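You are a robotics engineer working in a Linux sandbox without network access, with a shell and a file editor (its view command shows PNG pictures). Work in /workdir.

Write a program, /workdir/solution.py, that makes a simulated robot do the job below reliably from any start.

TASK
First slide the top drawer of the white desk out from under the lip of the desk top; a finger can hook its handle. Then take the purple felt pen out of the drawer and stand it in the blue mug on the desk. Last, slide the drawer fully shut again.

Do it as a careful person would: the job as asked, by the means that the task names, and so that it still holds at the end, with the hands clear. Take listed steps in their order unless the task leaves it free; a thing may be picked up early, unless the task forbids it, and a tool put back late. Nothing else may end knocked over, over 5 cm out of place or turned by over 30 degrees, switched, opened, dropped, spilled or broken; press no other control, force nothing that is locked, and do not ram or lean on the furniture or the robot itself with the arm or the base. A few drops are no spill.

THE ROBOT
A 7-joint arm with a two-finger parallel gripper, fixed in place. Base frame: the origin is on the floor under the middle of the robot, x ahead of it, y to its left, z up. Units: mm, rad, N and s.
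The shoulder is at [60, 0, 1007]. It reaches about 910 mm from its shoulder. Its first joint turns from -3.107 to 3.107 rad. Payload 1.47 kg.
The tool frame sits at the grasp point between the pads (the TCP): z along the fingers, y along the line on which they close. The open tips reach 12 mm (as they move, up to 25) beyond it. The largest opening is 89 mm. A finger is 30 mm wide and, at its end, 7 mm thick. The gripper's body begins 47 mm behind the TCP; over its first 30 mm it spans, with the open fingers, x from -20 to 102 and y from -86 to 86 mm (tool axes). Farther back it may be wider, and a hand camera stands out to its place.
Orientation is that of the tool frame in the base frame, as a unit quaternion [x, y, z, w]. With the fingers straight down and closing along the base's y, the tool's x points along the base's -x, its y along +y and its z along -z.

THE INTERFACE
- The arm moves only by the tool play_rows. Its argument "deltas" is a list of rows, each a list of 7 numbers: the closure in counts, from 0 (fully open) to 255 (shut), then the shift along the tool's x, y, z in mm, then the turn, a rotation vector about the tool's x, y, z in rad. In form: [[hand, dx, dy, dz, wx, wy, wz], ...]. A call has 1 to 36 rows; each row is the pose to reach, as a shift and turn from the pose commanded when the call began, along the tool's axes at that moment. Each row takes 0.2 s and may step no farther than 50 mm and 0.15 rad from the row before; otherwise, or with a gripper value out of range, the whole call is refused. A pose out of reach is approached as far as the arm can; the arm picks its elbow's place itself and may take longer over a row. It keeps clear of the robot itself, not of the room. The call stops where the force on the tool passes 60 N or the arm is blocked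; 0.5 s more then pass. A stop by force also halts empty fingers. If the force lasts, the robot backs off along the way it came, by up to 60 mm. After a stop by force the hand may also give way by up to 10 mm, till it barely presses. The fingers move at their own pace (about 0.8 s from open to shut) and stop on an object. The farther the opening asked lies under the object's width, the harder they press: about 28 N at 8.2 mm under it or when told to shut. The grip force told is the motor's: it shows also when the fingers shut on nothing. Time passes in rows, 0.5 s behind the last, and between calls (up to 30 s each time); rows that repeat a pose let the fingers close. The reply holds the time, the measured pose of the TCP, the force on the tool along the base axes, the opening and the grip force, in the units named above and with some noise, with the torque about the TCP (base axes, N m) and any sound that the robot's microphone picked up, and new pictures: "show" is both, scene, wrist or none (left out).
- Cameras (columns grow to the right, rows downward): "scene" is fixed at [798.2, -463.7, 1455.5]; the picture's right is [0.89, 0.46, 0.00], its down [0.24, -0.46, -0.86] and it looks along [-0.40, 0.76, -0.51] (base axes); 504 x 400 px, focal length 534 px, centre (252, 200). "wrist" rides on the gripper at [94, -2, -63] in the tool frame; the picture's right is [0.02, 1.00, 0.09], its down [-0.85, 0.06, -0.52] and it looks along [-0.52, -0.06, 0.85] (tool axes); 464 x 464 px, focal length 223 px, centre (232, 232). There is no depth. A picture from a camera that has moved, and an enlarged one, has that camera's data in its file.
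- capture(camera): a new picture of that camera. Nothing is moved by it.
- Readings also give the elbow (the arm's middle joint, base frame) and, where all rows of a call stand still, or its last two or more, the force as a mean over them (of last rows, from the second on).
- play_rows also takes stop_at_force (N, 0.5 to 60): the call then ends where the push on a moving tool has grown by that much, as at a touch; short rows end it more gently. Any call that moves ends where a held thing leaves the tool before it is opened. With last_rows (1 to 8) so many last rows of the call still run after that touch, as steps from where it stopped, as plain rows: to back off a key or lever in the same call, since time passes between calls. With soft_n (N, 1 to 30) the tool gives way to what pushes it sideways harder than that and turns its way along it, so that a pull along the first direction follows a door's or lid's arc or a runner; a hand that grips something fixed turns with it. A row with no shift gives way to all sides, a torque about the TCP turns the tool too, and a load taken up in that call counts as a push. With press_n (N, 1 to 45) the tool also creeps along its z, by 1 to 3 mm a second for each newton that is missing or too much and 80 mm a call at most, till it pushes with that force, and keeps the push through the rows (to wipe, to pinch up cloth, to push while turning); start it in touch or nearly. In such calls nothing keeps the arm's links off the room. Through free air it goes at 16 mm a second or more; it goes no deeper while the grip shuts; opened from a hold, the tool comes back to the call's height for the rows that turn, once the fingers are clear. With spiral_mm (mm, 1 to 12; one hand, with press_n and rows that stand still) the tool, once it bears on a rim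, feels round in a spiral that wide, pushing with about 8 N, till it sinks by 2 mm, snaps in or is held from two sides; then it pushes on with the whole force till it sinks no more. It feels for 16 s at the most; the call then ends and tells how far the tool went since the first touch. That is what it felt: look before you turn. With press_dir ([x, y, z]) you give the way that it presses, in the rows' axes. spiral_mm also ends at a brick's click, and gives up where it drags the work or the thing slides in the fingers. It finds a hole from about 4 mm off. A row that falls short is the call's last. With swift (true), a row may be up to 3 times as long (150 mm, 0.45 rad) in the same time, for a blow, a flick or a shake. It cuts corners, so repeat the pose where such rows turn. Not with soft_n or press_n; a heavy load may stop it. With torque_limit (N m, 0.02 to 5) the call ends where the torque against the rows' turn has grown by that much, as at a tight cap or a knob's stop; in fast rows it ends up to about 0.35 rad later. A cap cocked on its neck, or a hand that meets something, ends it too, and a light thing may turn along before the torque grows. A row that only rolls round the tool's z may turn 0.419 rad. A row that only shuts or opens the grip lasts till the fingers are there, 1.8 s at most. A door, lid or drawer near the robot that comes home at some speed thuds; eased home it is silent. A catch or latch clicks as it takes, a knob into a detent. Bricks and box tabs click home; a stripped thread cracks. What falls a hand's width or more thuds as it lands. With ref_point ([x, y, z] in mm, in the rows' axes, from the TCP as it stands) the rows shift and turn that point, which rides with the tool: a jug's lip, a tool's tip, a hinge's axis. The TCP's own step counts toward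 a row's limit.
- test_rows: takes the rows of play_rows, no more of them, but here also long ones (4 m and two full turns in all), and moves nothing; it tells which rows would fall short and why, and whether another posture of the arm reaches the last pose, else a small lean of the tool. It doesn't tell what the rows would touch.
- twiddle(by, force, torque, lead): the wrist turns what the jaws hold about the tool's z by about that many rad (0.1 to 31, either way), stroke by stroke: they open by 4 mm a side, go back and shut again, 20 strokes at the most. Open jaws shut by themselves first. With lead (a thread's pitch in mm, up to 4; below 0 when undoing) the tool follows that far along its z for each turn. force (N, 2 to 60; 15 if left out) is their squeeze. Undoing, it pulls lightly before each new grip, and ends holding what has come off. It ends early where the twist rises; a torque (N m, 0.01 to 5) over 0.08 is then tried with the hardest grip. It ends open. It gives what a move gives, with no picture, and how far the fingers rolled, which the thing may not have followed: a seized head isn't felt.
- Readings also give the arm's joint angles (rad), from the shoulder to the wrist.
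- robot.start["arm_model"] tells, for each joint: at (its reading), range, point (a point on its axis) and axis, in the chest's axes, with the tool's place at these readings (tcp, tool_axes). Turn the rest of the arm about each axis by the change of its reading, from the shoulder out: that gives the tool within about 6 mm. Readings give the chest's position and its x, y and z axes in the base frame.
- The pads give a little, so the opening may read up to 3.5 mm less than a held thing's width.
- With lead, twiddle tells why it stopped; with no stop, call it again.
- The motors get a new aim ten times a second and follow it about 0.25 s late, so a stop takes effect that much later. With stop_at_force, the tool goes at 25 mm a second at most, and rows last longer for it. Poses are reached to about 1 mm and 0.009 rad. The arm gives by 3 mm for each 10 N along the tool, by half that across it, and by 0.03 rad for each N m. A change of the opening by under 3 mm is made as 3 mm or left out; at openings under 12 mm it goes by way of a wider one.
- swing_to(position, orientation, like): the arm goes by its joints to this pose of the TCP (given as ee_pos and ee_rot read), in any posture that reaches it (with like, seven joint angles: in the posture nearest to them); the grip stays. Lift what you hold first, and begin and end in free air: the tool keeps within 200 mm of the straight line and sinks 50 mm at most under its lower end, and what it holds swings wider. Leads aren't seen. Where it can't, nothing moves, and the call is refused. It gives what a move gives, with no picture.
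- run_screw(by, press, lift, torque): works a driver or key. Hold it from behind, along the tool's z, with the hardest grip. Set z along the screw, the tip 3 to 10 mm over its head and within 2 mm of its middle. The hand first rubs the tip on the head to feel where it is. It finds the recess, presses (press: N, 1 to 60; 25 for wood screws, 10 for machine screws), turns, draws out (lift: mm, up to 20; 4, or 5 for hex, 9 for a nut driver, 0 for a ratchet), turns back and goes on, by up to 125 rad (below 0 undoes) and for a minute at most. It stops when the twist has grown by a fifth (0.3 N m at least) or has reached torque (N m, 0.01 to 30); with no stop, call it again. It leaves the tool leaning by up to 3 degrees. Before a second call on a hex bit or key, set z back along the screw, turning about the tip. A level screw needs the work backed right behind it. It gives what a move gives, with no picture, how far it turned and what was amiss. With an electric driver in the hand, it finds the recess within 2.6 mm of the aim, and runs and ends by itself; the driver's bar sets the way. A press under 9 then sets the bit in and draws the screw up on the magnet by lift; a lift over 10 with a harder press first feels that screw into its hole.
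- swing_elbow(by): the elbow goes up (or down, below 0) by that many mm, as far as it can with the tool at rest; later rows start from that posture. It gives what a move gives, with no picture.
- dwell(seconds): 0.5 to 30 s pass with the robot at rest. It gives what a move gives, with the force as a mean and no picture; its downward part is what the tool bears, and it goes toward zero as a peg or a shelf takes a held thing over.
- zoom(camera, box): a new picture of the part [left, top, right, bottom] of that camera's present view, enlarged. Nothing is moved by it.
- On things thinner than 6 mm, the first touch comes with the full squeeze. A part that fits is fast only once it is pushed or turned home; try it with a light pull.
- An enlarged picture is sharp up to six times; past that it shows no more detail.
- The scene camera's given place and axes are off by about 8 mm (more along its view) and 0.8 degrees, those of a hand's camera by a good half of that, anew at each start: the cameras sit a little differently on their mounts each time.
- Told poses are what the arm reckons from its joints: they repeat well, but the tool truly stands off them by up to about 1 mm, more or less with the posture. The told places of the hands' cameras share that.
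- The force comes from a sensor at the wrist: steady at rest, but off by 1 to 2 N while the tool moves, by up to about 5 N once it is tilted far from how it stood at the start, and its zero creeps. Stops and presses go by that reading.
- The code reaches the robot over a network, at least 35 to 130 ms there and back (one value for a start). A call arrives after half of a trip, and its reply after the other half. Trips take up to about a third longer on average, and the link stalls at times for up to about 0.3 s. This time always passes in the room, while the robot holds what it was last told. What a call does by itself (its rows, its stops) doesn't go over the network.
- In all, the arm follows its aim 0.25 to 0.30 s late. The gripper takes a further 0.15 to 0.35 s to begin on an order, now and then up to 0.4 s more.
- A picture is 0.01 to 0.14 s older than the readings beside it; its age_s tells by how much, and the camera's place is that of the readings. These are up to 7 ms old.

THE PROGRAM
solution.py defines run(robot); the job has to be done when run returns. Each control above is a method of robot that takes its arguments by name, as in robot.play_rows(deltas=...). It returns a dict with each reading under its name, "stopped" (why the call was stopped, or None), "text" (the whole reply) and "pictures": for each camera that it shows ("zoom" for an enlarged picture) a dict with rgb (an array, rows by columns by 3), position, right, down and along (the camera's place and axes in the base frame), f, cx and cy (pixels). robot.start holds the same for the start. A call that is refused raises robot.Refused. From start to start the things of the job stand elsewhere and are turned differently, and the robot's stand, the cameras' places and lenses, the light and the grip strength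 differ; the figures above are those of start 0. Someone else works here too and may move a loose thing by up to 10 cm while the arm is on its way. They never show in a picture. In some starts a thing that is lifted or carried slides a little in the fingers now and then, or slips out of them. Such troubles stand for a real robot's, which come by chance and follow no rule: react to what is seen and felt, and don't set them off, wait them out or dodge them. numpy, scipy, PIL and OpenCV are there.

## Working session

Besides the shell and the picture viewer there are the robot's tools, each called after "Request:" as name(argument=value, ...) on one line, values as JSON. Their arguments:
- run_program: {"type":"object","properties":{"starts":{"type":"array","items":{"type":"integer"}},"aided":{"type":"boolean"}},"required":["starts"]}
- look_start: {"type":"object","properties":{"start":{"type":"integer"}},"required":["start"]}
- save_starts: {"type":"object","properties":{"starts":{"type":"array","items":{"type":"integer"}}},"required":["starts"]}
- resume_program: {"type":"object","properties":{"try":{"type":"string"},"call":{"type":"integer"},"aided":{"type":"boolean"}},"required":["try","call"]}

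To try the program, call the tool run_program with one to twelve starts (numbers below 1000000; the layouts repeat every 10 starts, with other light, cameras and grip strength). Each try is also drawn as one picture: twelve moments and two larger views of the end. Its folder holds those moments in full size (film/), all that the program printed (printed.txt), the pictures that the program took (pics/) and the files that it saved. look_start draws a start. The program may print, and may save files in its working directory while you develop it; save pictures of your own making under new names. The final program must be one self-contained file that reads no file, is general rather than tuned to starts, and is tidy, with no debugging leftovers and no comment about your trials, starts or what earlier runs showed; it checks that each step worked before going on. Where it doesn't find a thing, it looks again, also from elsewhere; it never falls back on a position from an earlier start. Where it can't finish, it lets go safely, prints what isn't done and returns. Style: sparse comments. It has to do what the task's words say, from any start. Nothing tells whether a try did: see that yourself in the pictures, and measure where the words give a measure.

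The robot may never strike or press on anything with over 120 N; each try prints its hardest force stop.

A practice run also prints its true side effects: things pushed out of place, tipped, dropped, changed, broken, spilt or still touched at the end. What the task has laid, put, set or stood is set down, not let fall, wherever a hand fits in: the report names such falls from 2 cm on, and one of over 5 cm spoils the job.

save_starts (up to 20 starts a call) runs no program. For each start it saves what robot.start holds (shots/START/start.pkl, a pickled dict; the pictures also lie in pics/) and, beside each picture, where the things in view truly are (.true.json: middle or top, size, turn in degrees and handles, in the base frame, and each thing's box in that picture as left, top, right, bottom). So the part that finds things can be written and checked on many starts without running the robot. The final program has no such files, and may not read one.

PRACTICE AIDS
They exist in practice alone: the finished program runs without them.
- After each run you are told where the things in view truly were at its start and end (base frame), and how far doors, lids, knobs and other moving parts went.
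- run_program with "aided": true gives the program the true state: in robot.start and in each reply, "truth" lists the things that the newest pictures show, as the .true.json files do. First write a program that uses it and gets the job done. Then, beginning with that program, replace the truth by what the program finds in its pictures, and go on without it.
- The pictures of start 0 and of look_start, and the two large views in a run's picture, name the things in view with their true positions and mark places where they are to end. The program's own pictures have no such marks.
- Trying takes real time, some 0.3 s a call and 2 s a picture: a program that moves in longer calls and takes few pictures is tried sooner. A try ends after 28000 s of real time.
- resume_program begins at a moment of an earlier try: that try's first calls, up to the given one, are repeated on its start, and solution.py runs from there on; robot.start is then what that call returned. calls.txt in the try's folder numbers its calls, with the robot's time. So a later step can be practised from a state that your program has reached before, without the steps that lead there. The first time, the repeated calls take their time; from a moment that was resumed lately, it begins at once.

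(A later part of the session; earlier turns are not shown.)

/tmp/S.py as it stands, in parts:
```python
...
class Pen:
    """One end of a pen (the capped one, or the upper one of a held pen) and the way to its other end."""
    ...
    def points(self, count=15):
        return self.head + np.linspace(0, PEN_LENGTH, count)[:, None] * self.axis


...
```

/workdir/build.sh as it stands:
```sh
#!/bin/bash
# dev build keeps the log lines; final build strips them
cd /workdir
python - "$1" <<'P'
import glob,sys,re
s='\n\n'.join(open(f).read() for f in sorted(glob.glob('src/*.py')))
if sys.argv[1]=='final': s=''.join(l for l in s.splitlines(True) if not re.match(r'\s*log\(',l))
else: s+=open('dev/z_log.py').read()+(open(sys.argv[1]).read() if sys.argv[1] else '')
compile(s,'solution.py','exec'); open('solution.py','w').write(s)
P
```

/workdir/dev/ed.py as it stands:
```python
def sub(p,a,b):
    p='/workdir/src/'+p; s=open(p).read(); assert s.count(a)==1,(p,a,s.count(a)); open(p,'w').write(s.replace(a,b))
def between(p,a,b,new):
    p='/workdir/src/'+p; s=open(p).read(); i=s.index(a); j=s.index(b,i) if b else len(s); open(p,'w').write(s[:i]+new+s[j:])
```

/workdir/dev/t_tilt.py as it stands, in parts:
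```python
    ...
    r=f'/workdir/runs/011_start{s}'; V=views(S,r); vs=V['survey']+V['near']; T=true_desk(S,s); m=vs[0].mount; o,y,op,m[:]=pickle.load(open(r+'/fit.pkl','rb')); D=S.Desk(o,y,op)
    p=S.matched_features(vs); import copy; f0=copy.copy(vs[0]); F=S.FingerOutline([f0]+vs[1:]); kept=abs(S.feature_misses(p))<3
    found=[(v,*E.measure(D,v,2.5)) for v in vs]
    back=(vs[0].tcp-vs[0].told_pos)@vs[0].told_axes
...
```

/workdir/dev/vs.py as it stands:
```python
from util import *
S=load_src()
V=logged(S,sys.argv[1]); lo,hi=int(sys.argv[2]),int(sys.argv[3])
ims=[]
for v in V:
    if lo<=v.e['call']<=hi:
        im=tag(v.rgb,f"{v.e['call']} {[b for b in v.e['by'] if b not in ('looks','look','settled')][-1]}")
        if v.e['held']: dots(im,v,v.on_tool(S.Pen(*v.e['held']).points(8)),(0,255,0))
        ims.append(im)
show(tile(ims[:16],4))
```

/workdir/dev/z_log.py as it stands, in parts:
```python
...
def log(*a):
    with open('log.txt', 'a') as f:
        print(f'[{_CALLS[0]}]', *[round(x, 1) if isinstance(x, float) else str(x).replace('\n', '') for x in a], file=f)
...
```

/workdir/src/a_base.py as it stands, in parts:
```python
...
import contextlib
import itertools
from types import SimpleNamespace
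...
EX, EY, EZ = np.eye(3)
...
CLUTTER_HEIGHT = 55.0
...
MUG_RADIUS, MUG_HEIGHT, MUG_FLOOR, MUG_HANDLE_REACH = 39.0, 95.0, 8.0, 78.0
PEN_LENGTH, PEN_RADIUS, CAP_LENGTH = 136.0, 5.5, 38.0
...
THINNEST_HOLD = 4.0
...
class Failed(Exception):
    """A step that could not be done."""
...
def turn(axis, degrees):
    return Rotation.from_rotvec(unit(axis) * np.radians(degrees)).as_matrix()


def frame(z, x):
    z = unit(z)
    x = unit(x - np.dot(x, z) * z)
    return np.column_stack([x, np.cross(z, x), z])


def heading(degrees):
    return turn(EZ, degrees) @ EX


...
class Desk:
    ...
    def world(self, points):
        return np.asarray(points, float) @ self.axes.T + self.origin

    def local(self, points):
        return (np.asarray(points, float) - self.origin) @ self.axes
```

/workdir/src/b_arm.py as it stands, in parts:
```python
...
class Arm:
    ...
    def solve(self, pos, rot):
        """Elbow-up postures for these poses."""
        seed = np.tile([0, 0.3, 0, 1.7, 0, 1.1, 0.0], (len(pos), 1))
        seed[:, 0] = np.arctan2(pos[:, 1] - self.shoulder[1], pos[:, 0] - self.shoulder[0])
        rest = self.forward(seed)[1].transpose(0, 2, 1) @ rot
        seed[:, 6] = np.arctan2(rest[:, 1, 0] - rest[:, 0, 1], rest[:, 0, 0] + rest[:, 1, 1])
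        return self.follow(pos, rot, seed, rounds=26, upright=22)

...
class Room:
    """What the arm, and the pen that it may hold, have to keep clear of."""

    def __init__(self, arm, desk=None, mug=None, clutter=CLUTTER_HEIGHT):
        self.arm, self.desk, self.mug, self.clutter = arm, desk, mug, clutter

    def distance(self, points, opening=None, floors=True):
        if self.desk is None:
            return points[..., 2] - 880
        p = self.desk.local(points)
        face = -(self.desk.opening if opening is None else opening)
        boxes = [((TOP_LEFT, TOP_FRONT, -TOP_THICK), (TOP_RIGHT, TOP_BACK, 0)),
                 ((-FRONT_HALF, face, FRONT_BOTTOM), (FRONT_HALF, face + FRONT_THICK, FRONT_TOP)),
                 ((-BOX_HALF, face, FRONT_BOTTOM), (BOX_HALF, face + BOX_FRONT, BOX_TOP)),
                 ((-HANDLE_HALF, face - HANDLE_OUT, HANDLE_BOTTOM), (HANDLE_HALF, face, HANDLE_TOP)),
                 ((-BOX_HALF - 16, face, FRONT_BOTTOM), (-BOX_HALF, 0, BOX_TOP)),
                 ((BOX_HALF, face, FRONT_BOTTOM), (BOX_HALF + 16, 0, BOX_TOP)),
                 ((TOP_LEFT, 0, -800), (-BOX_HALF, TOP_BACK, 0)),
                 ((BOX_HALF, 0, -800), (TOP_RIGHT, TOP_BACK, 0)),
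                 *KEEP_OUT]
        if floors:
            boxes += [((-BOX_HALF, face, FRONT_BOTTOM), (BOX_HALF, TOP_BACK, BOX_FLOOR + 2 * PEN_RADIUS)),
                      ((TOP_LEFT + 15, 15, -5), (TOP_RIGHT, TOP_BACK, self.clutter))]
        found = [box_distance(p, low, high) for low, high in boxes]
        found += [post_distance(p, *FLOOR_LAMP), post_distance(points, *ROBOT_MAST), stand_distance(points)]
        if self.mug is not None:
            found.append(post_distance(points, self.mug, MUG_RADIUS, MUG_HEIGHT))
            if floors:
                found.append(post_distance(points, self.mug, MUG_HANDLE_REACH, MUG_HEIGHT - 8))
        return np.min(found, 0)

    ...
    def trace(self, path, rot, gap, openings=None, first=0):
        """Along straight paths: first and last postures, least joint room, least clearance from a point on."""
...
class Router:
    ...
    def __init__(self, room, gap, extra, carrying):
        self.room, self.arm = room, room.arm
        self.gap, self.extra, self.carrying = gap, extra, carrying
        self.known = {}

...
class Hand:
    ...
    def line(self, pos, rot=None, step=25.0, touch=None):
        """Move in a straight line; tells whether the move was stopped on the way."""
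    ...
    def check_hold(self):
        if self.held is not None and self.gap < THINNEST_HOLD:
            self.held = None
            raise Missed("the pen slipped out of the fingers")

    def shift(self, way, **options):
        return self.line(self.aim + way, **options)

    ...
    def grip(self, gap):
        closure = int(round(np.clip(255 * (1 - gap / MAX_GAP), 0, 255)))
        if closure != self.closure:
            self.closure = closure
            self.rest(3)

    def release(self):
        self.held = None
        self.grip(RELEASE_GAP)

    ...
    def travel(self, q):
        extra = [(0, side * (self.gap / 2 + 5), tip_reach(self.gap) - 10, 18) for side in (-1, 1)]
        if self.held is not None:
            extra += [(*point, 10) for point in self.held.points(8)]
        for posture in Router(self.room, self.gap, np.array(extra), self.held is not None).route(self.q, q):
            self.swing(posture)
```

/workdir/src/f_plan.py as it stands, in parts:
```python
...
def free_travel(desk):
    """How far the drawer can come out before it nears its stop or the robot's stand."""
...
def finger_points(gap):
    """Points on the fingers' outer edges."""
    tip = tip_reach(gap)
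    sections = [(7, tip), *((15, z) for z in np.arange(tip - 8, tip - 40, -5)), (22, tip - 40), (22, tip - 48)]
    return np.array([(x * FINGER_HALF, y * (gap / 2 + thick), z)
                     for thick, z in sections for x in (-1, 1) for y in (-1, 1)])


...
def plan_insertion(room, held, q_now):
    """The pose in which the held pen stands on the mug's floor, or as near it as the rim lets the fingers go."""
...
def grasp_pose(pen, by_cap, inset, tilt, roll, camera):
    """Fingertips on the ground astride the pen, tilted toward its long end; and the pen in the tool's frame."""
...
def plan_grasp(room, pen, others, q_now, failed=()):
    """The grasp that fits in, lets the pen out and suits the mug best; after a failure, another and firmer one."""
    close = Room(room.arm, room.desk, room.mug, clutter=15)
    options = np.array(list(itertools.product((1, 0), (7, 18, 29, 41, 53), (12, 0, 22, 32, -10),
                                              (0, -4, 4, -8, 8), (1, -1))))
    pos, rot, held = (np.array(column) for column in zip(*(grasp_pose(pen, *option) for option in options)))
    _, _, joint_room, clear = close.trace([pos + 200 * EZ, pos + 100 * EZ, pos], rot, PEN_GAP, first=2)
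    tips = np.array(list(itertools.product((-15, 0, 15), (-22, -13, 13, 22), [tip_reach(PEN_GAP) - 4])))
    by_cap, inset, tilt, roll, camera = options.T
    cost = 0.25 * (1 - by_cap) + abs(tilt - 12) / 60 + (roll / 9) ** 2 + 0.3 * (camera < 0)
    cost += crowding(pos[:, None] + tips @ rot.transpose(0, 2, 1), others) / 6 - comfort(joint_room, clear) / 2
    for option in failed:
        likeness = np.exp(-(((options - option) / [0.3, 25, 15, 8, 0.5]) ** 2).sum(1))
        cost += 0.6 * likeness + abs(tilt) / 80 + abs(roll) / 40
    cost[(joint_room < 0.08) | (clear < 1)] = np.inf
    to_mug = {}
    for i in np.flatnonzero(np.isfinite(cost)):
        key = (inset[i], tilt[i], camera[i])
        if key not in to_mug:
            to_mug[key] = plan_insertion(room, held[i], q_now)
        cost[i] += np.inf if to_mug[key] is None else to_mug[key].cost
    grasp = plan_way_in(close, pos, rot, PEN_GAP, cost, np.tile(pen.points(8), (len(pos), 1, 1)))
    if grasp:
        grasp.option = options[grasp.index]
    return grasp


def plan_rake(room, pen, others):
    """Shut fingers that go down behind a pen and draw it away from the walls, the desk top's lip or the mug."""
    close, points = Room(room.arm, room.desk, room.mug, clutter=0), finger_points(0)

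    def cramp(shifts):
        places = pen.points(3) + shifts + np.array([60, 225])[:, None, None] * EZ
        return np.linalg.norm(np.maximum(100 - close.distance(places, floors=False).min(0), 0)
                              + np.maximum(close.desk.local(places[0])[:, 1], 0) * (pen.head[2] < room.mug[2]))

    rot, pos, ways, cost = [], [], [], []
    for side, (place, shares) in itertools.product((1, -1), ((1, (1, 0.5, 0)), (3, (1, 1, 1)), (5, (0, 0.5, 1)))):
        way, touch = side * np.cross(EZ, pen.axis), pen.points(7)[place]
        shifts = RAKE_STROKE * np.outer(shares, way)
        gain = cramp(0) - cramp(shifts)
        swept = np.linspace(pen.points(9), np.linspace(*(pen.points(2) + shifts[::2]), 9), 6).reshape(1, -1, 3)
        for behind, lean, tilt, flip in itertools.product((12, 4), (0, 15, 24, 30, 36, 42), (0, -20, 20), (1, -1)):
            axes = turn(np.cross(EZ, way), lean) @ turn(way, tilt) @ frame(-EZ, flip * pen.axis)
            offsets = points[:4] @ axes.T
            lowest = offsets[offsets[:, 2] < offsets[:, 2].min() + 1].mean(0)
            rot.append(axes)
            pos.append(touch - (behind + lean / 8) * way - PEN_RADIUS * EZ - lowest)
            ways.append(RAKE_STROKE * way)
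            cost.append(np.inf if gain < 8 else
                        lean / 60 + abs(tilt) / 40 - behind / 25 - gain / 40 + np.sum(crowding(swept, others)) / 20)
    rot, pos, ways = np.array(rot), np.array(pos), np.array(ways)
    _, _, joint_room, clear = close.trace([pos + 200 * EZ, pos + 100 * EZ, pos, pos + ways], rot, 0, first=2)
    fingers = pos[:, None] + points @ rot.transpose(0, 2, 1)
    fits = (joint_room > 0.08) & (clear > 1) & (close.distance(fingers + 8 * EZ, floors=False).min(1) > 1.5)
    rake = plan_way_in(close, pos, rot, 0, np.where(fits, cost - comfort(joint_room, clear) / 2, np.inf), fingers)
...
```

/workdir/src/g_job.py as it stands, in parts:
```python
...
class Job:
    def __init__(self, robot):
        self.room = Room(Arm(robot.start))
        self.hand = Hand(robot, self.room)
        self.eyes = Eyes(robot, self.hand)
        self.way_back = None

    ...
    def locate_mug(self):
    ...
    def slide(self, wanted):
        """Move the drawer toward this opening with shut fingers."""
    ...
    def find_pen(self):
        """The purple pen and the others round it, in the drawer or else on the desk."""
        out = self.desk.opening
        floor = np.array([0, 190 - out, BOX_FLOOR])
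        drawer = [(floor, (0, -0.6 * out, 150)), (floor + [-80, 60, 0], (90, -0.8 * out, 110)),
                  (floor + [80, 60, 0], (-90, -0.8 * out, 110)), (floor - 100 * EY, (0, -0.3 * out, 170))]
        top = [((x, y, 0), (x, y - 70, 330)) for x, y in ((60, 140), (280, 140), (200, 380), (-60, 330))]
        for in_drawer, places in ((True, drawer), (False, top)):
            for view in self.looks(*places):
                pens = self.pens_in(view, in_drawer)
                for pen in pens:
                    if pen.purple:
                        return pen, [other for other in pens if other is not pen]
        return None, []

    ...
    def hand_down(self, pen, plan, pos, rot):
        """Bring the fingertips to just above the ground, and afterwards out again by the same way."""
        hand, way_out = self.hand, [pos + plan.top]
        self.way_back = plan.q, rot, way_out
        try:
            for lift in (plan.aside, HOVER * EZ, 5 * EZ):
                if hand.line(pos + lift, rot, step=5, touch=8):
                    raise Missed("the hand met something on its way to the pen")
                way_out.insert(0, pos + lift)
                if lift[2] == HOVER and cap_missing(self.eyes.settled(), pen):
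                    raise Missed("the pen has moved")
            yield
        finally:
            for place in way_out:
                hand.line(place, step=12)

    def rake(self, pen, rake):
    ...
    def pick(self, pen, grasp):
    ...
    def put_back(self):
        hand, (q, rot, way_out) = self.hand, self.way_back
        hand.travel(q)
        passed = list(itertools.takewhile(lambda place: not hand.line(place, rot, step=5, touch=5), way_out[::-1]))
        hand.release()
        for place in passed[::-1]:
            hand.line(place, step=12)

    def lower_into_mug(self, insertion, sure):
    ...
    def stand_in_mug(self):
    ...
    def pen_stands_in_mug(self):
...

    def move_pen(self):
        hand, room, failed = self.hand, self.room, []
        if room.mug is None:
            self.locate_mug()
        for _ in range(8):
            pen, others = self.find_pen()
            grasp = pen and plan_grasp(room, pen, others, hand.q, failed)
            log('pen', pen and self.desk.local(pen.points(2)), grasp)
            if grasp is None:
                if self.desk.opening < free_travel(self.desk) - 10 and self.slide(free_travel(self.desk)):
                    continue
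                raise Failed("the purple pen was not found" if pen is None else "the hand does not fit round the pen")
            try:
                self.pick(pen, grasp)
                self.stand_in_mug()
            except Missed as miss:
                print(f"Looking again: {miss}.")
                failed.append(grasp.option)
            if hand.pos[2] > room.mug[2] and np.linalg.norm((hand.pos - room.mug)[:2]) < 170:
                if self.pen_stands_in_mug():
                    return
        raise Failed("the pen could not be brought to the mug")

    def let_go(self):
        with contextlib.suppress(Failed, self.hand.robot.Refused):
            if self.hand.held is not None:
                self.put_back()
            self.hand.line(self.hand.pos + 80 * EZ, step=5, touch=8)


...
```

```bash
cd /workdir/dev && python - <<'E'
from ed import *
sub('b_arm.py','''    def shift(self, way''','''    def retrace(self, places):
        """Go through these places, even if the pen is lost on the way."""
        held, self.held = self.held, None
        for place in places:
            if self.line(place, step=12) and held is not None and self.gap < THINNEST_HOLD:
                self.line(place, step=12)
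        self.held = held
        self.check_hold()

    def shift(self, way''')
sub('g_job.py','''            for place in way_out:
                hand.line(place, step=12)
''','''            hand.retrace(way_out)
''')
sub('g_job.py','''        for place in passed[::-1]:
            hand.line(place, step=12)
''','''        hand.retrace(passed[::-1])
''')
sub('b_arm.py','''    def __init__(self, arm, desk=None, mug=None, clutter=CLUTTER_HEIGHT):
        self.arm, self.desk, self.mug, self.clutter = arm, desk, mug, clutter
''','''    def __init__(self, arm):
        self.arm, self.desk, self.mug = arm, None, None
        self.clutter, self.mug_height = CLUTTER_HEIGHT, MUG_HEIGHT

    def assuming(self, clutter, mug_height=MUG_HEIGHT):
        """The same room with other heights for the things on the desk."""
        room = copy.copy(self)
        room.clutter, room.mug_height = clutter, mug_height
        return room
''')
sub('b_arm.py','self.mug, MUG_RADIUS, MUG_HEIGHT)','self.mug, MUG_RADIUS, self.mug_height)')
sub('b_arm.py','''        self.room, self.arm = room, room.arm
        self.gap, self.extra''','''        # The mug may have been moved, and the pen may stand in it.
        self.room, self.arm = room.assuming(MUG_HEIGHT - 10, MUG_HEIGHT if carrying else PEN_LENGTH), room.arm
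        self.gap, self.extra''')
sub('a_base.py','import itertools','import copy\nimport itertools')
sub('f_plan.py','Room(room.arm, room.desk, room.mug, clutter=15)','room.assuming(clutter=15)')
sub('f_plan.py','Room(room.arm, room.desk, room.mug, clutter=0)','room.assuming(clutter=0)')
between('g_job.py','    def move_pen','    def let_go','''    def try_pen(self, failed):
        """One go at the pen: bring it to the mug, or else make it easier to get at."""
        hand, room = self.hand, self.room
        pen, others = self.find_pen()
        grasp = pen and plan_grasp(room, pen, others, hand.q, failed)
        log('pen', pen and self.desk.local(pen.points(2)), grasp)
        if grasp:
            failed.append(grasp.option)
            self.pick(pen, grasp)
            self.stand_in_mug()
        elif not (self.desk.opening < free_travel(self.desk) - 15 and self.slide(free_travel(self.desk))):
            rake = pen and plan_rake(room, pen, others)
            if not rake:
                raise Failed("the hand does not fit round the pen" if pen else "the purple pen was not found")
            self.rake(pen, rake)

    def move_pen(self):
        hand, room, failed = self.hand, self.room, []
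        if room.mug is None:
            self.locate_mug()
        for _ in range(12):
            try:
                self.try_pen(failed)
            except Missed as miss:
                print(f"Looking again: {miss}.")
            over_mug = hand.pos[2] > room.mug[2] + 70 and np.linalg.norm((hand.pos - room.mug)[:2]) < 170
            if over_mug and self.pen_stands_in_mug():
                return
        raise Failed("the pen could not be brought to the mug")

''')
E
cat > /workdir/dev/i_place.py <<'E'

# test injection: first put the pen somewhere awkward, then run the job as usual
import os
_N = int(os.getcwd().split('start')[-1])
_CASES = {  # start: (middle in desk frame, turn of the pen, level)
    100: ((20, 45), 0, 0), 102: ((-60, -262), 180, 0), 103: ((-60, -190), 175, 0), 105: ((60, -312), 180, 0),
    107: ((-160, -200), 85, 0), 108: ((150, -200), 60, 0), 104: ((0, 20), -10, 0),
    110: ((40, 45), 5, 1), 112: ((-20, 50), 175, 1), 115: ((60, 60), 170, 1), 117: ((40, 90), 40, 1), 119: ((60, 45), -8, 1),
}
_move_pen = Job.move_pen
def _placed(self):
    hand, room, desk = self.hand, self.room, self.desk
    (x, y), yaw, top = _CASES[_N]
    pen, others = self.find_pen()
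    if top:
        grasp = plan_grasp(room, pen, others, hand.q); self.pick(pen, grasp)
        axis = desk.axes @ heading(yaw); goal = Pen(desk.world((x, y, PEN_RADIUS)) - 68 * axis, axis)
        pos, rot, _ = grasp_pose(goal, *grasp.option)
        hand.travel(hand.arm.solve((pos + 150 * EZ)[None], rot[None])[0][0])
        hand.line(pos + 2 * EZ, step=5, touch=4); hand.release(); hand.shift(130 * EZ)
    else:
        # rake it there
        for _ in range(3):
            mid = desk.local(pen.points(3)[1]); way = desk.axes @ [x - mid[0], y - mid[1], 0]
            side = np.cross(EZ, pen.axis); L = way @ side; way = side * np.sign(L); L = abs(L)
            if L < 10: break
            best = None
            for lean, tilt, flip in itertools.product((0, 15, 25, 35), (0, 20, -20), (1, -1)):
                axes = turn(np.cross(EZ, way), -lean) @ turn(way, tilt) @ frame(-EZ, flip * pen.axis)
                off = finger_points(0)[:4] @ axes.T; low = off[off[:, 2] < off[:, 2].min() + 1].mean(0)
                pos = pen.points(3)[1] - 26 * way - 4 * EZ - low; end = pos + (L + 5) * way
                path = [(pos - 40 * way + h * EZ)[None] for h in (260, 200, 140, 80)] + [(pos + 25 * EZ)[None], pos[None], end[None]]
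                q, _, rm, cl = room.trace(path, axes[None], 0)
                if rm[0] > 0.08 and (best is None or min(cl[0], 12) > best[0]): best = (min(cl[0], 12), q[0], path, axes)
            log('inject', L, best[0])
            if best[0] < 1: break
            hand.grip(0); hand.travel(best[1]); P = [p[0] for p in best[2]]
            for p in P[3:]: hand.line(p, best[3], step=3, touch=6)
            hand.retrace([P[5], P[4], P[3], P[0]])
            pen, others = self.find_pen(); break
    _move_pen(self)
Job.move_pen = _placed
E
cd /workdir && ./build.sh dev/i_place.py
```

```text
(no output)
```

Request:
run_program(starts=[100,102,105,104,110,112,117,119], aided=true)

```text
start 100: the program ran to its end; ended at 334 s after 166 calls; force stops 0; side effects: none; picture: runs/022_start100/film.png
truly, at the start (base frame, mm): top desk drawer middle [620.0, 552.0, 586.0], slid to 0.0 (shut 0.0, open 374.0); mug middle [722.0, 362.0, 804.0], turned 78.0 degrees; packing tape roll middle [519.0, 595.0, 779.0], turned -172.0 degrees
truly, at the end (base frame, mm): top desk drawer middle [620.0, 552.0, 586.0], slid to -0.0 (shut 0.0, open 374.0); felt pen middle [724.0, 353.0, 823.0], turned 45.0 degrees; mug middle [722.0, 362.0, 804.0], turned 78.0 degrees; packing tape roll middle [519.0, 595.0, 779.0], turned -172.0 degrees
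truly, parts that move: top desk drawer slides from 0 (shut) to 374 (open) mm: 0 at the start, 0 to 360.8 on the way, -0 at the end; middle desk drawer slides from 0 (shut) to 374 (open) mm: 0 at the start, 0 to 0 on the way, 0 at the end; left chair armrest slides from -30 (shut) to 30 (open) mm: -0.1 at the start, -0.1 to -0.1 on the way, -0.1 at the end

start 102: the program ran to its end; ended at 267 s after 143 calls; force stops 0; side effects: none; picture: runs/022_start102/film.png
truly, at the start (base frame, mm): top desk drawer middle [695.0, 257.0, 586.0], slid to 0.0 (shut 0.0, open 374.0); mug middle [667.0, 122.0, 804.0], turned -87.0 degrees
truly, at the end (base frame, mm): top desk drawer middle [695.0, 257.0, 586.0], slid to -0.0 (shut 0.0, open 374.0); felt pen middle [665.0, 130.0, 823.0], turned -77.0 degrees; mug middle [667.0, 122.0, 804.0], turned -87.0 degrees; packing tape roll middle [574.0, 292.0, 780.0], turned 89.0 degrees
truly, parts that move: top desk drawer slides from 0 (shut) to 374 (open) mm: 0 at the start, 0 to 316.3 on the way, -0 at the end; middle desk drawer slides from 0 (shut) to 374 (open) mm: 0 at the start, 0 to 0 on the way, 0 at the end; left chair armrest slides from -30 (shut) to 30 (open) mm: -0.1 at the start, -0.1 to -0.1 on the way, -0.1 at the end

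start 105: the program ran to its end; ended at 276 s after 150 calls; force stops 0; side effects: none; picture: runs/022_start105/film.png
truly, at the start (base frame, mm): top desk drawer middle [507.0, 236.0, 583.0], slid to 36.4 (shut 0.0, open 374.0); felt pen middle [620.0, 211.0, 523.0], turned -5.0 degrees; mug middle [779.0, 404.0, 801.0], turned -23.0 degrees; packing tape roll middle [452.0, 165.0, 776.0], turned -78.0 degrees; playing card pack middle [570.0, 374.0, 763.0], turned -106.0 degrees
truly, at the end (base frame, mm): top desk drawer middle [510.0, 272.0, 583.0], slid to -0.0 (shut 0.0, open 374.0); felt pen middle [768.0, 418.0, 820.0], turned -129.0 degrees; mug middle [779.0, 404.0, 801.0], turned -23.0 degrees; packing tape roll middle [452.0, 165.0, 776.0], turned -78.0 degrees; playing card pack middle [570.0, 374.0, 763.0], turned -106.0 degrees
truly, parts that move: top desk drawer slides from 0 (shut) to 374 (open) mm: 36.4 at the start, -0 to 361.1 on the way, -0 at the end; middle desk drawer slides from 0 (shut) to 374 (open) mm: 0 at the start, 0 to 0 on the way, 0 at the end; left chair armrest slides from -30 (shut) to 30 (open) mm: -0.1 at the start, -0.1 to -0.1 on the way, -0.1 at the end

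start 104: the program ran to its end; ended at 184 s after 108 calls; force stops 0; side effects: none; picture: runs/022_start104/film.png
truly, at the start (base frame, mm): top desk drawer middle [707.0, 66.0, 594.0], slid to 30.2 (shut 0.0, open 374.0); felt pen middle [678.0, 91.0, 534.0], turned 76.0 degrees; mug middle [844.0, -130.0, 812.0], turned 52.0 degrees
truly, at the end (base frame, mm): 
truly, parts that move: top desk drawer slides from 0 (shut) to 374 (open) mm: 30.2 at the start, 30.2 to 249.5 on the way, 224.1 at the end

start 110: the program ran to its end; ended at 248 s after 143 calls; force stops 0; side effects: none; picture: runs/022_start110/film.png
truly, at the start (base frame, mm): top desk drawer middle [620.0, 552.0, 586.0], slid to 0.0 (shut 0.0, open 374.0); mug middle [722.0, 362.0, 804.0], turned 78.0 degrees; left chair armrest middle [345.0, -206.0, 671.0], slid to -0.1 (shut -30.0, open 30.0)
truly, at the end (base frame, mm): top desk drawer middle [620.0, 552.0, 586.0], slid to -0.0 (shut 0.0, open 374.0); felt pen middle [727.0, 350.0, 823.0], turned 55.0 degrees; mug middle [722.0, 362.0, 804.0], turned 78.0 degrees; packing tape roll middle [519.0, 595.0, 779.0], turned -172.0 degrees
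truly, parts that move: top desk drawer slides from 0 (shut) to 374 (open) mm: 0 at the start, 0 to 347.6 on the way, -0 at the end; left chair armrest slides from -30 (shut) to 30 (open) mm: -0.1 at the start, -0.1 to -0.1 on the way, -0.1 at the end; middle desk drawer slides from 0 (shut) to 374 (open) mm: 0 at the start, 0 to 0 on the way, 0 at the end

start 112: the program ran to its end; ended at 228 s after 143 calls; force stops 0; side effects: none; picture: runs/022_start112/film.png
truly, at the start (base frame, mm): top desk drawer middle [695.0, 257.0, 586.0], slid to 0.0 (shut 0.0, open 374.0); mug middle [667.0, 122.0, 804.0], turned -87.0 degrees
truly, at the end (base frame, mm): top desk drawer middle [695.0, 257.0, 586.0], slid to -0.0 (shut 0.0, open 374.0); felt pen middle [677.0, 162.0, 830.0], turned -115.0 degrees; mug middle [669.0, 122.0, 804.0], turned -87.0 degrees; packing tape roll middle [574.0, 292.0, 780.0], turned 89.0 degrees
truly, parts that move: top desk drawer slides from 0 (shut) to 374 (open) mm: 0 at the start, 0 to 318.3 on the way, -0 at the end; middle desk drawer slides from 0 (shut) to 374 (open) mm: 0 at the start, 0 to 0 on the way, 0 at the end; left chair armrest slides from -30 (shut) to 30 (open) mm: -0.1 at the start, -0.1 to -0.1 on the way, -0.1 at the end

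start 117: the program ran to its end; ended at 427 s after 253 calls; force stops 0; side effects: none; picture: runs/022_start117/film.png
truly, at the start (base frame, mm): top desk drawer middle [465.0, 476.0, 599.0], slid to 0.0 (shut 0.0, open 374.0); mug middle [661.0, 571.0, 816.0], turned -28.0 degrees
truly, at the end (base frame, mm): top desk drawer middle [465.0, 476.0, 599.0], slid to -0.0 (shut 0.0, open 374.0); felt pen middle [647.0, 589.0, 835.0], turned -104.0 degrees; mug middle [661.0, 571.0, 816.0], turned -28.0 degrees; packing tape roll middle [445.0, 399.0, 792.0], turned -90.0 degrees
truly, parts that move: top desk drawer slides from 0 (shut) to 374 (open) mm: 0 at the start, 0 to 365.6 on the way, -0 at the end; middle desk drawer slides from 0 (shut) to 374 (open) mm: 0 at the start, 0 to 0 on the way, 0 at the end; left chair armrest slides from -30 (shut) to 30 (open) mm: -0.1 at the start, -0.1 to -0.1 on the way, -0.1 at the end
Looking again: the hand met something on its way to the pen.
Looking again: the hand met something on its way to the pen.
Looking again: the hand met something on its way to the pen.
Looking again: the hand met something on its way to the pen.

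start 119: the program ran to its end; ended at 243 s after 152 calls; force stops 0; side effects: none; picture: runs/022_start119/film.png
truly, at the start (base frame, mm): top desk drawer middle [695.0, -278.0, 591.0], slid to 0.0 (shut 0.0, open 374.0); mug middle [584.0, -407.0, 808.0], turned -36.0 degrees; packing tape roll middle [590.0, -214.0, 785.0], turned -155.0 degrees
truly, at the end (base frame, mm): top desk drawer middle [695.0, -278.0, 591.0], slid to -0.0 (shut 0.0, open 374.0); felt pen middle [579.0, -399.0, 827.0], turned -10.0 degrees; mug middle [584.0, -407.0, 808.0], turned -37.0 degrees; packing tape roll middle [590.0, -214.0, 785.0], turned -155.0 degrees; playing card pack middle [778.0, -331.0, 770.0], turned -131.0 degrees
truly, parts that move: top desk drawer slides from 0 (shut) to 374 (open) mm: 0 at the start, 0 to 329.6 on the way, -0 at the end; middle desk drawer slides from 0 (shut) to 374 (open) mm: 0 at the start, 0 to 0 on the way, 0 at the end
```

```bash
cd /workdir && python dev/brief.py '022_*' | sed 's/; the commanded pose is now the measured one//; s/mug.*pull/pull/' | cut -c1-900; python dev/vs.py 022_start117 70 230
```

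```text
022_start100 pull 350/0N; inject 91.4 12; pen -56,23 None; again 2; fl 7.7; raked [-23.9 -41.2 9.4] 0; pen -51,0 None; again 2; fl 0.3; raked [-28. -46.3 2.5] 0; pen -40,-54 [1,7,22,4,1]; again 2; fl 0.8; fl 0.5; g 11.2; mug 719,346 6.4/5.2; down FT 0.9; wall 6.1; shaft 10.0; measured 0.0
022_start102 pull 322/24N; inject 37.7 12; pen -6,-268 None; again 1; fl -0.3; raked [48.7 26.6 1.3] 0; pen 7,-212 [1,7,12,0,-1]; again 1; fl 1.8; g 11.2; mug 667,141 6.2/5.6; down FT 0.0; shaft 9.9; measured -0.5
022_start104 pull 255/0N; inject 118.3 -13.5; pen -92,-72 [0,7,12,0,1]; again 0; fl 1.4; g 11.2; mug 836,-144 7.0/5.9; down FT 0.8; wall 8.7; shaft 10.0; SOUND heard: thud; measured -0.5
022_start105 pull 367/9N; inject 114.9 12; pen 182,-310 None; again 0; fl 7.3; raked [7.8 54.9 8.7] 0; pen 180,-297 [0,7,12,0,1]; again 2; fl 1.4; g 11.2; mug 763,412 7.1/5.9; down FT 1.7; wall 6.8; shaft 10.0; measured 0.5
022_start110 pull 352/5N; again 2; fl 1.6; g 11.2; pen -28,41 [1,18,12,0,1]; again 2; fl 1.6; g 11.2; mug 718,346 5.8/5.8; down FT 3.5; wall 5.5; shaft 10.0; measured -1.0
022_start112 pull 323/1N; again 1; fl 1.1; g 11.2; pen 41,-2 [0,18,12,0,1]; again 1; fl 1.1; g 11.2; mug 668,140 6.3/6.2; down FT 3.9; wall 6.0; shaft 6.6; measured -0.5
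022_start117 pull 370/17N; again 2; fl 1.0; g 11.3; pen -11,47 [1,7,22,4,1]; again 1; pen -12,47 [1,7,32,0,1]; again 1; pen -12,46 [1,7,22,4,-1]; again 3; pen -12,47 [1,7,12,0,1]; again 1; pen -11,47 [0,7,0,0,-1]; again 2; fl 1.0; g 11.3; mug 646,580 6.7/5.3; down FF -1.6; mug 646,580 6.7/5.7; down FT 0.2; shaft 10.0; measured -0.5
022_start119 pull 336/19N; again 1; fl 0.8; fl 0.5; g 11.2; pen 31,48 [1,7,32,8,1]; fl 0.8; fl 0.4; g 11.2; mug 572,-396 7.0/5.7; down FT -0.6; wall 6.2; shaft 10.0; measured -1.0
```

View /workdir/dev/v.png

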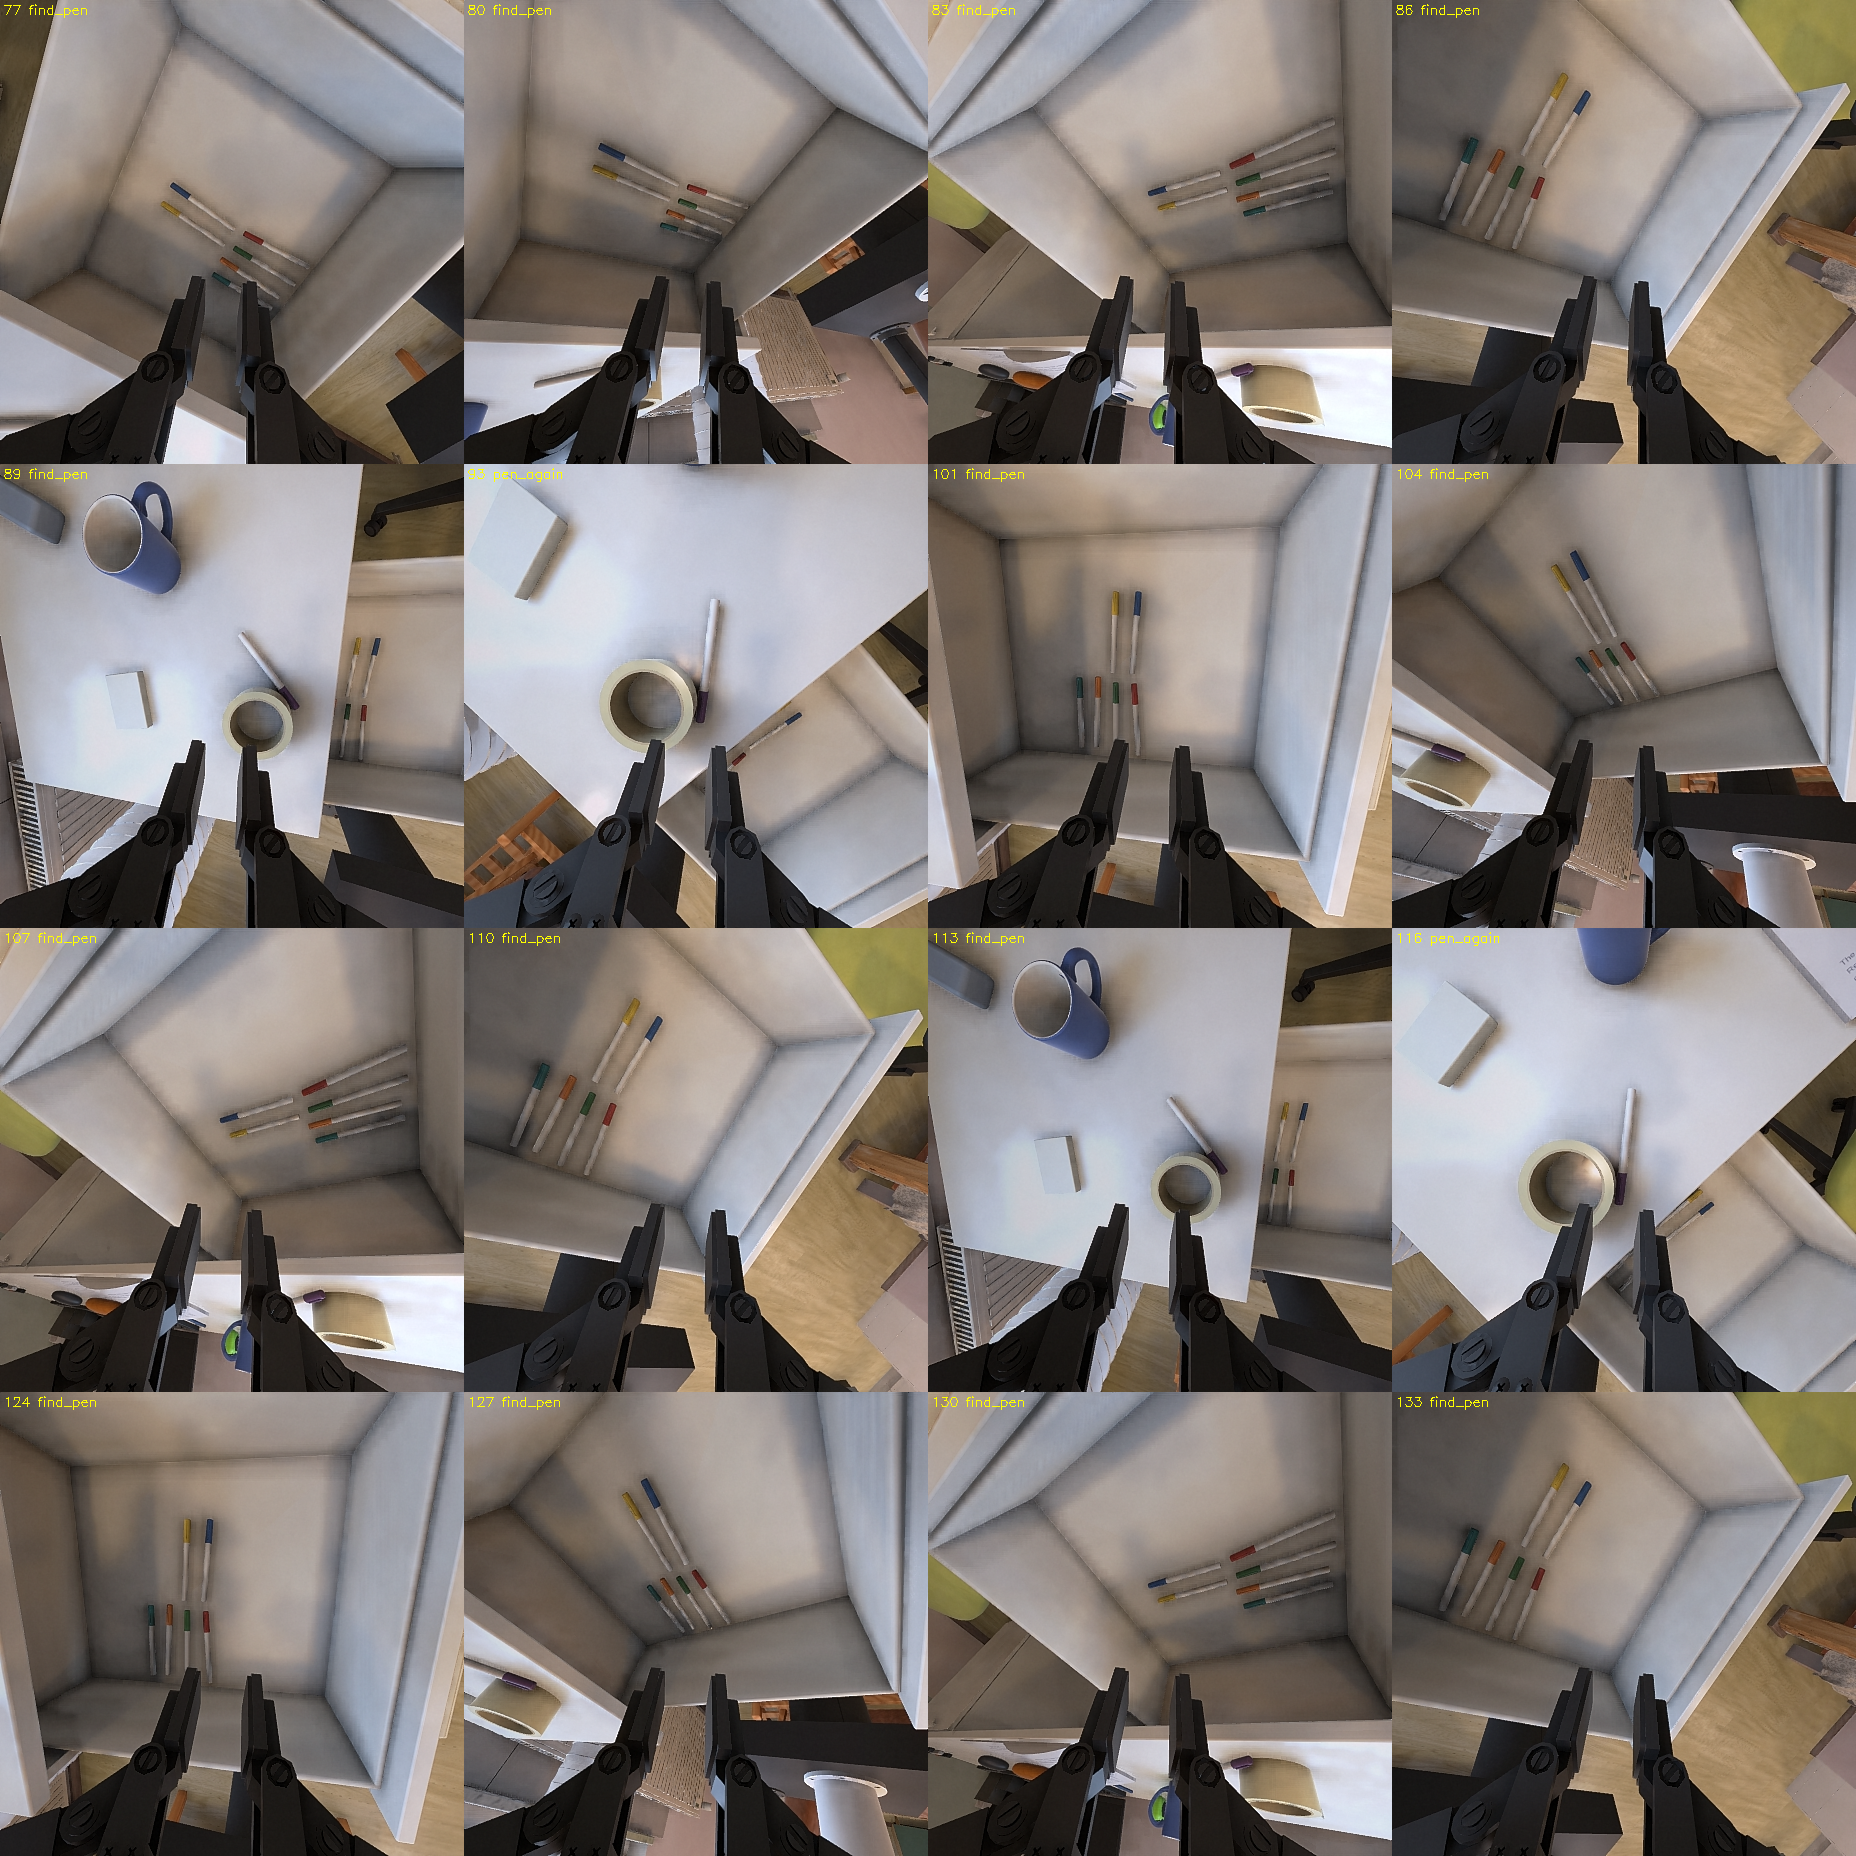

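```bash
cd /workdir/dev && python - <<'E'
from ed import *
sub('f_plan.py','itertools.product((12, 4), (0, 15','itertools.product((17, 10, 2), (0, 15')
sub('f_plan.py','(behind + lean / 8)','(behind + lean / 5)')
sub('f_plan.py','cost += 0.6 * likeness + abs(tilt)','cost += 0.4 * likeness + 0.5 * (by_cap == option[0]) + abs(tilt)')
sub('g_job.py','''        for in_drawer, places in ((True, drawer), (False, top)):
''','''        over_desk = self.desk.local(self.hand.pos)[1] > 20
        for in_drawer, places in [(True, drawer), (False, top)][::-1 if over_desk else 1]:
''')
E
cat > /workdir/dev/i_mug.py <<'E'

# test injection: the first mug place taken with the pen in hand is wrong
import os
_N = int(os.getcwd().split('start')[-1])
_locate = Job.locate_mug
_DONE = []
def _wrong(self):
    _locate(self)
    if self.hand.held is not None and not _DONE:
        rng = np.random.default_rng(_N); true = self.room.mug
        while True:
            off = heading(rng.uniform(0, 360)) * rng.uniform(35, 100)
            self.room.mug = true + off
            if self.desk.local(self.room.mug)[1] > 45 and plan_insertion(self.room, self.hand.held, self.hand.q): break
        log('OFFSET', off); _DONE.append(1)
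Job.locate_mug = _wrong
E
cd /workdir && ./build.sh dev/i_mug.py
```

```text
(no output)
```

Request:
run_program(starts=[203,206,207,213,216,217,200,201,205,209], aided=true)

```text
start 203: the program ran to its end; ended at 221 s after 130 calls; force stops 0; side effects: none; picture: runs/023_start203/film.png
truly, at the start (base frame, mm): top desk drawer middle [249.0, 613.0, 581.0], slid to 70.4 (shut 0.0, open 374.0); felt pen middle [134.0, 523.0, 520.0], turned -25.0 degrees; mug middle [284.0, 663.0, 798.0], turned -117.0 degrees
truly, at the end (base frame, mm): top desk drawer middle [248.0, 683.0, 581.0], slid to -0.0 (shut 0.0, open 374.0); felt pen middle [300.0, 687.0, 817.0], turned 4.0 degrees; mug middle [283.0, 666.0, 798.0], turned -116.0 degrees; packing tape roll middle [115.0, 598.0, 774.0], turned -69.0 degrees
truly, parts that move: top desk drawer slides from 0 (shut) to 374 (open) mm: 70.4 at the start, -0 to 251.3 on the way, -0 at the end; left chair armrest slides from -30 (shut) to 30 (open) mm: -0.1 at the start, -0.1 to -0.1 on the way, -0.1 at the end; middle desk drawer slides from 0 (shut) to 374 (open) mm: 0 at the start, 0 to 0 on the way, 0 at the end

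start 206: the program ran to its end; ended at 228 s after 136 calls; force stops 0; side effects: none; picture: runs/023_start206/film.png
truly, at the start (base frame, mm): top desk drawer middle [601.0, -231.0, 580.0], slid to 50.8 (shut 0.0, open 374.0); felt pen middle [654.0, -154.0, 520.0], turned -67.0 degrees; mug middle [802.0, -432.0, 798.0], turned -22.0 degrees
truly, at the end (base frame, mm): 
truly, parts that move: top desk drawer slides from 0 (shut) to 374 (open) mm: 50.8 at the start, 50.8 to 280.2 on the way, 265.5 at the end

start 207: the program ran to its end; ended at 201 s after 120 calls; force stops 0; side effects: none; picture: runs/023_start207/film.png
truly, at the start (base frame, mm): 
truly, at the end (base frame, mm): top desk drawer middle [465.0, 476.0, 599.0], slid to -0.0 (shut 0.0, open 374.0); felt pen middle [648.0, 589.0, 835.0], turned -105.0 degrees; mug middle [661.0, 572.0, 816.0], turned -28.0 degrees; packing tape roll middle [441.0, 397.0, 792.0], turned -90.0 degrees
truly, parts that move: top desk drawer slides from 0 (shut) to 374 (open) mm: 0 at the start, 0 to 365 on the way, -0 at the end; middle desk drawer slides from 0 (shut) to 374 (open) mm: 0 at the start, 0 to 0 on the way, 0 at the end

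start 213: the program ran to its end; ended at 244 s after 155 calls; force stops 0; side effects: mug was pushed out of place; picture: runs/023_start213/film.png
truly, at the start (base frame, mm): top desk drawer middle [249.0, 613.0, 581.0], slid to 70.4 (shut 0.0, open 374.0); felt pen middle [134.0, 523.0, 520.0], turned -25.0 degrees; mug middle [284.0, 663.0, 798.0], turned -117.0 degrees; packing tape roll middle [115.0, 598.0, 774.0], turned -69.0 degrees
truly, at the end (base frame, mm): top desk drawer middle [248.0, 683.0, 581.0], slid to -0.0 (shut 0.0, open 374.0); felt pen middle [377.0, 734.0, 823.0], turned -71.0 degrees; mug middle [381.0, 697.0, 798.0], turned -96.0 degrees; packing tape roll middle [115.0, 598.0, 774.0], turned -69.0 degrees
truly, parts that move: top desk drawer slides from 0 (shut) to 374 (open) mm: 70.4 at the start, -0 to 250.1 on the way, -0 at the end

start 216: the program ran to its end; ended at 202 s after 118 calls; force stops 0; side effects: none; picture: runs/023_start216/film.png
truly, at the start (base frame, mm): 
truly, at the end (base frame, mm): 
truly, parts that move: top desk drawer slides from 0 (shut) to 374 (open) mm: 50.8 at the start, 50.8 to 282.4 on the way, 258.1 at the end

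start 217: the program ran to its end; ended at 289 s after 177 calls; force stops 0; side effects: none; picture: runs/023_start217/film.png
truly, at the start (base frame, mm): top desk drawer middle [465.0, 476.0, 599.0], slid to 0.0 (shut 0.0, open 374.0); mug middle [661.0, 571.0, 816.0], turned -28.0 degrees
truly, at the end (base frame, mm): top desk drawer middle [465.0, 476.0, 599.0], slid to -0.0 (shut 0.0, open 374.0); felt pen middle [650.0, 588.0, 836.0], turned -124.0 degrees; mug middle [659.0, 573.0, 816.0], turned -28.0 degrees; packing tape roll middle [441.0, 397.0, 792.0], turned -90.0 degrees
truly, parts that move: top desk drawer slides from 0 (shut) to 374 (open) mm: 0 at the start, 0 to 363.8 on the way, -0 at the end; middle desk drawer slides from 0 (shut) to 374 (open) mm: 0 at the start, 0 to 0 on the way, 0 at the end; left chair armrest slides from -30 (shut) to 30 (open) mm: -0.1 at the start, -0.1 to -0.1 on the way, -0.1 at the end
Looking again: held that way, the pen did not go into the mug.

start 200: the program ran to its end; ended at 202 s after 118 calls; force stops 0; side effects: none; picture: runs/023_start200/film.png
truly, at the start (base frame, mm): top desk drawer middle [621.0, 552.0, 586.0], slid to 0.0 (shut 0.0, open 374.0); mug middle [723.0, 362.0, 804.0], turned 78.0 degrees
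truly, at the end (base frame, mm): top desk drawer middle [621.0, 552.0, 586.0], slid to -0.0 (shut 0.0, open 374.0); felt pen middle [721.0, 353.0, 823.0], turned 77.0 degrees; mug middle [723.0, 362.0, 804.0], turned 78.0 degrees; packing tape roll middle [519.0, 595.0, 779.0], turned -172.0 degrees
truly, parts that move: top desk drawer slides from 0 (shut) to 374 (open) mm: 0 at the start, 0 to 345.2 on the way, -0 at the end; middle desk drawer slides from 0 (shut) to 374 (open) mm: 0 at the start, 0 to 0 on the way, 0 at the end

start 201: the program ran to its end; ended at 212 s after 117 calls; force stops 0; side effects: none; picture: runs/023_start201/film.png
truly, at the start (base frame, mm): top desk drawer middle [612.0, 515.0, 596.0], slid to 45.9 (shut 0.0, open 374.0); mug middle [671.0, 422.0, 814.0], turned 51.0 degrees
truly, at the end (base frame, mm): top desk drawer middle [641.0, 551.0, 596.0], slid to -0.0 (shut 0.0, open 374.0); felt pen middle [684.0, 414.0, 841.0], turned 13.0 degrees; mug middle [671.0, 422.0, 814.0], turned 51.0 degrees; packing tape roll middle [530.0, 592.0, 789.0], turned -127.0 degrees; playing card pack middle [708.0, 581.0, 775.0], turned -109.0 degrees
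truly, parts that move: top desk drawer slides from 0 (shut) to 374 (open) mm: 45.9 at the start, -0 to 362.7 on the way, -0 at the end; middle desk drawer slides from 0 (shut) to 374 (open) mm: 0 at the start, 0 to 0 on the way, 0 at the end

start 205: the program ran to its end; ended at 200 s after 116 calls; force stops 0; side effects: none; picture: runs/023_start205/film.png
truly, at the start (base frame, mm): top desk drawer middle [507.0, 236.0, 583.0], slid to 36.4 (shut 0.0, open 374.0); felt pen middle [620.0, 211.0, 523.0], turned -5.0 degrees; mug middle [779.0, 403.0, 801.0], turned -23.0 degrees
truly, at the end (base frame, mm): top desk drawer middle [510.0, 272.0, 583.0], slid to -0.0 (shut 0.0, open 374.0); felt pen middle [772.0, 408.0, 820.0], turned -167.0 degrees; mug middle [779.0, 403.0, 801.0], turned -23.0 degrees; packing tape roll middle [452.0, 165.0, 776.0], turned -78.0 degrees; playing card pack middle [570.0, 374.0, 763.0], turned -106.0 degrees
truly, parts that move: top desk drawer slides from 0 (shut) to 374 (open) mm: 36.4 at the start, -0 to 365.1 on the way, -0 at the end; middle desk drawer slides from 0 (shut) to 374 (open) mm: 0 at the start, 0 to 0 on the way, 0 at the end; desk light switch turns from -5 (shut) to 5 (open) degrees: 5 at the start, 5 to 5 on the way, 5 at the end

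start 209: the program ran to its end; ended at 211 s after 120 calls; force stops 0; side effects: none; picture: runs/023_start209/film.png
truly, at the start (base frame, mm): top desk drawer middle [695.0, -278.0, 591.0], slid to 0.0 (shut 0.0, open 374.0); mug middle [584.0, -407.0, 808.0], turned -36.0 degrees
truly, at the end (base frame, mm): top desk drawer middle [695.0, -278.0, 591.0], slid to -0.0 (shut 0.0, open 374.0); felt pen middle [591.0, -401.0, 835.0], turned 171.0 degrees; mug middle [584.0, -406.0, 808.0], turned -36.0 degrees; packing tape roll middle [590.0, -214.0, 785.0], turned -155.0 degrees
truly, parts that move: top desk drawer slides from 0 (shut) to 374 (open) mm: 0 at the start, 0 to 330 on the way, -0 at the end; middle desk drawer slides from 0 (shut) to 374 (open) mm: 0 at the start, 0 to 0 on the way, 0 at the end; left chair armrest slides from -30 (shut) to 30 (open) mm: -0.1 at the start, -0.1 to -0.1 on the way, -0.1 at the end
```

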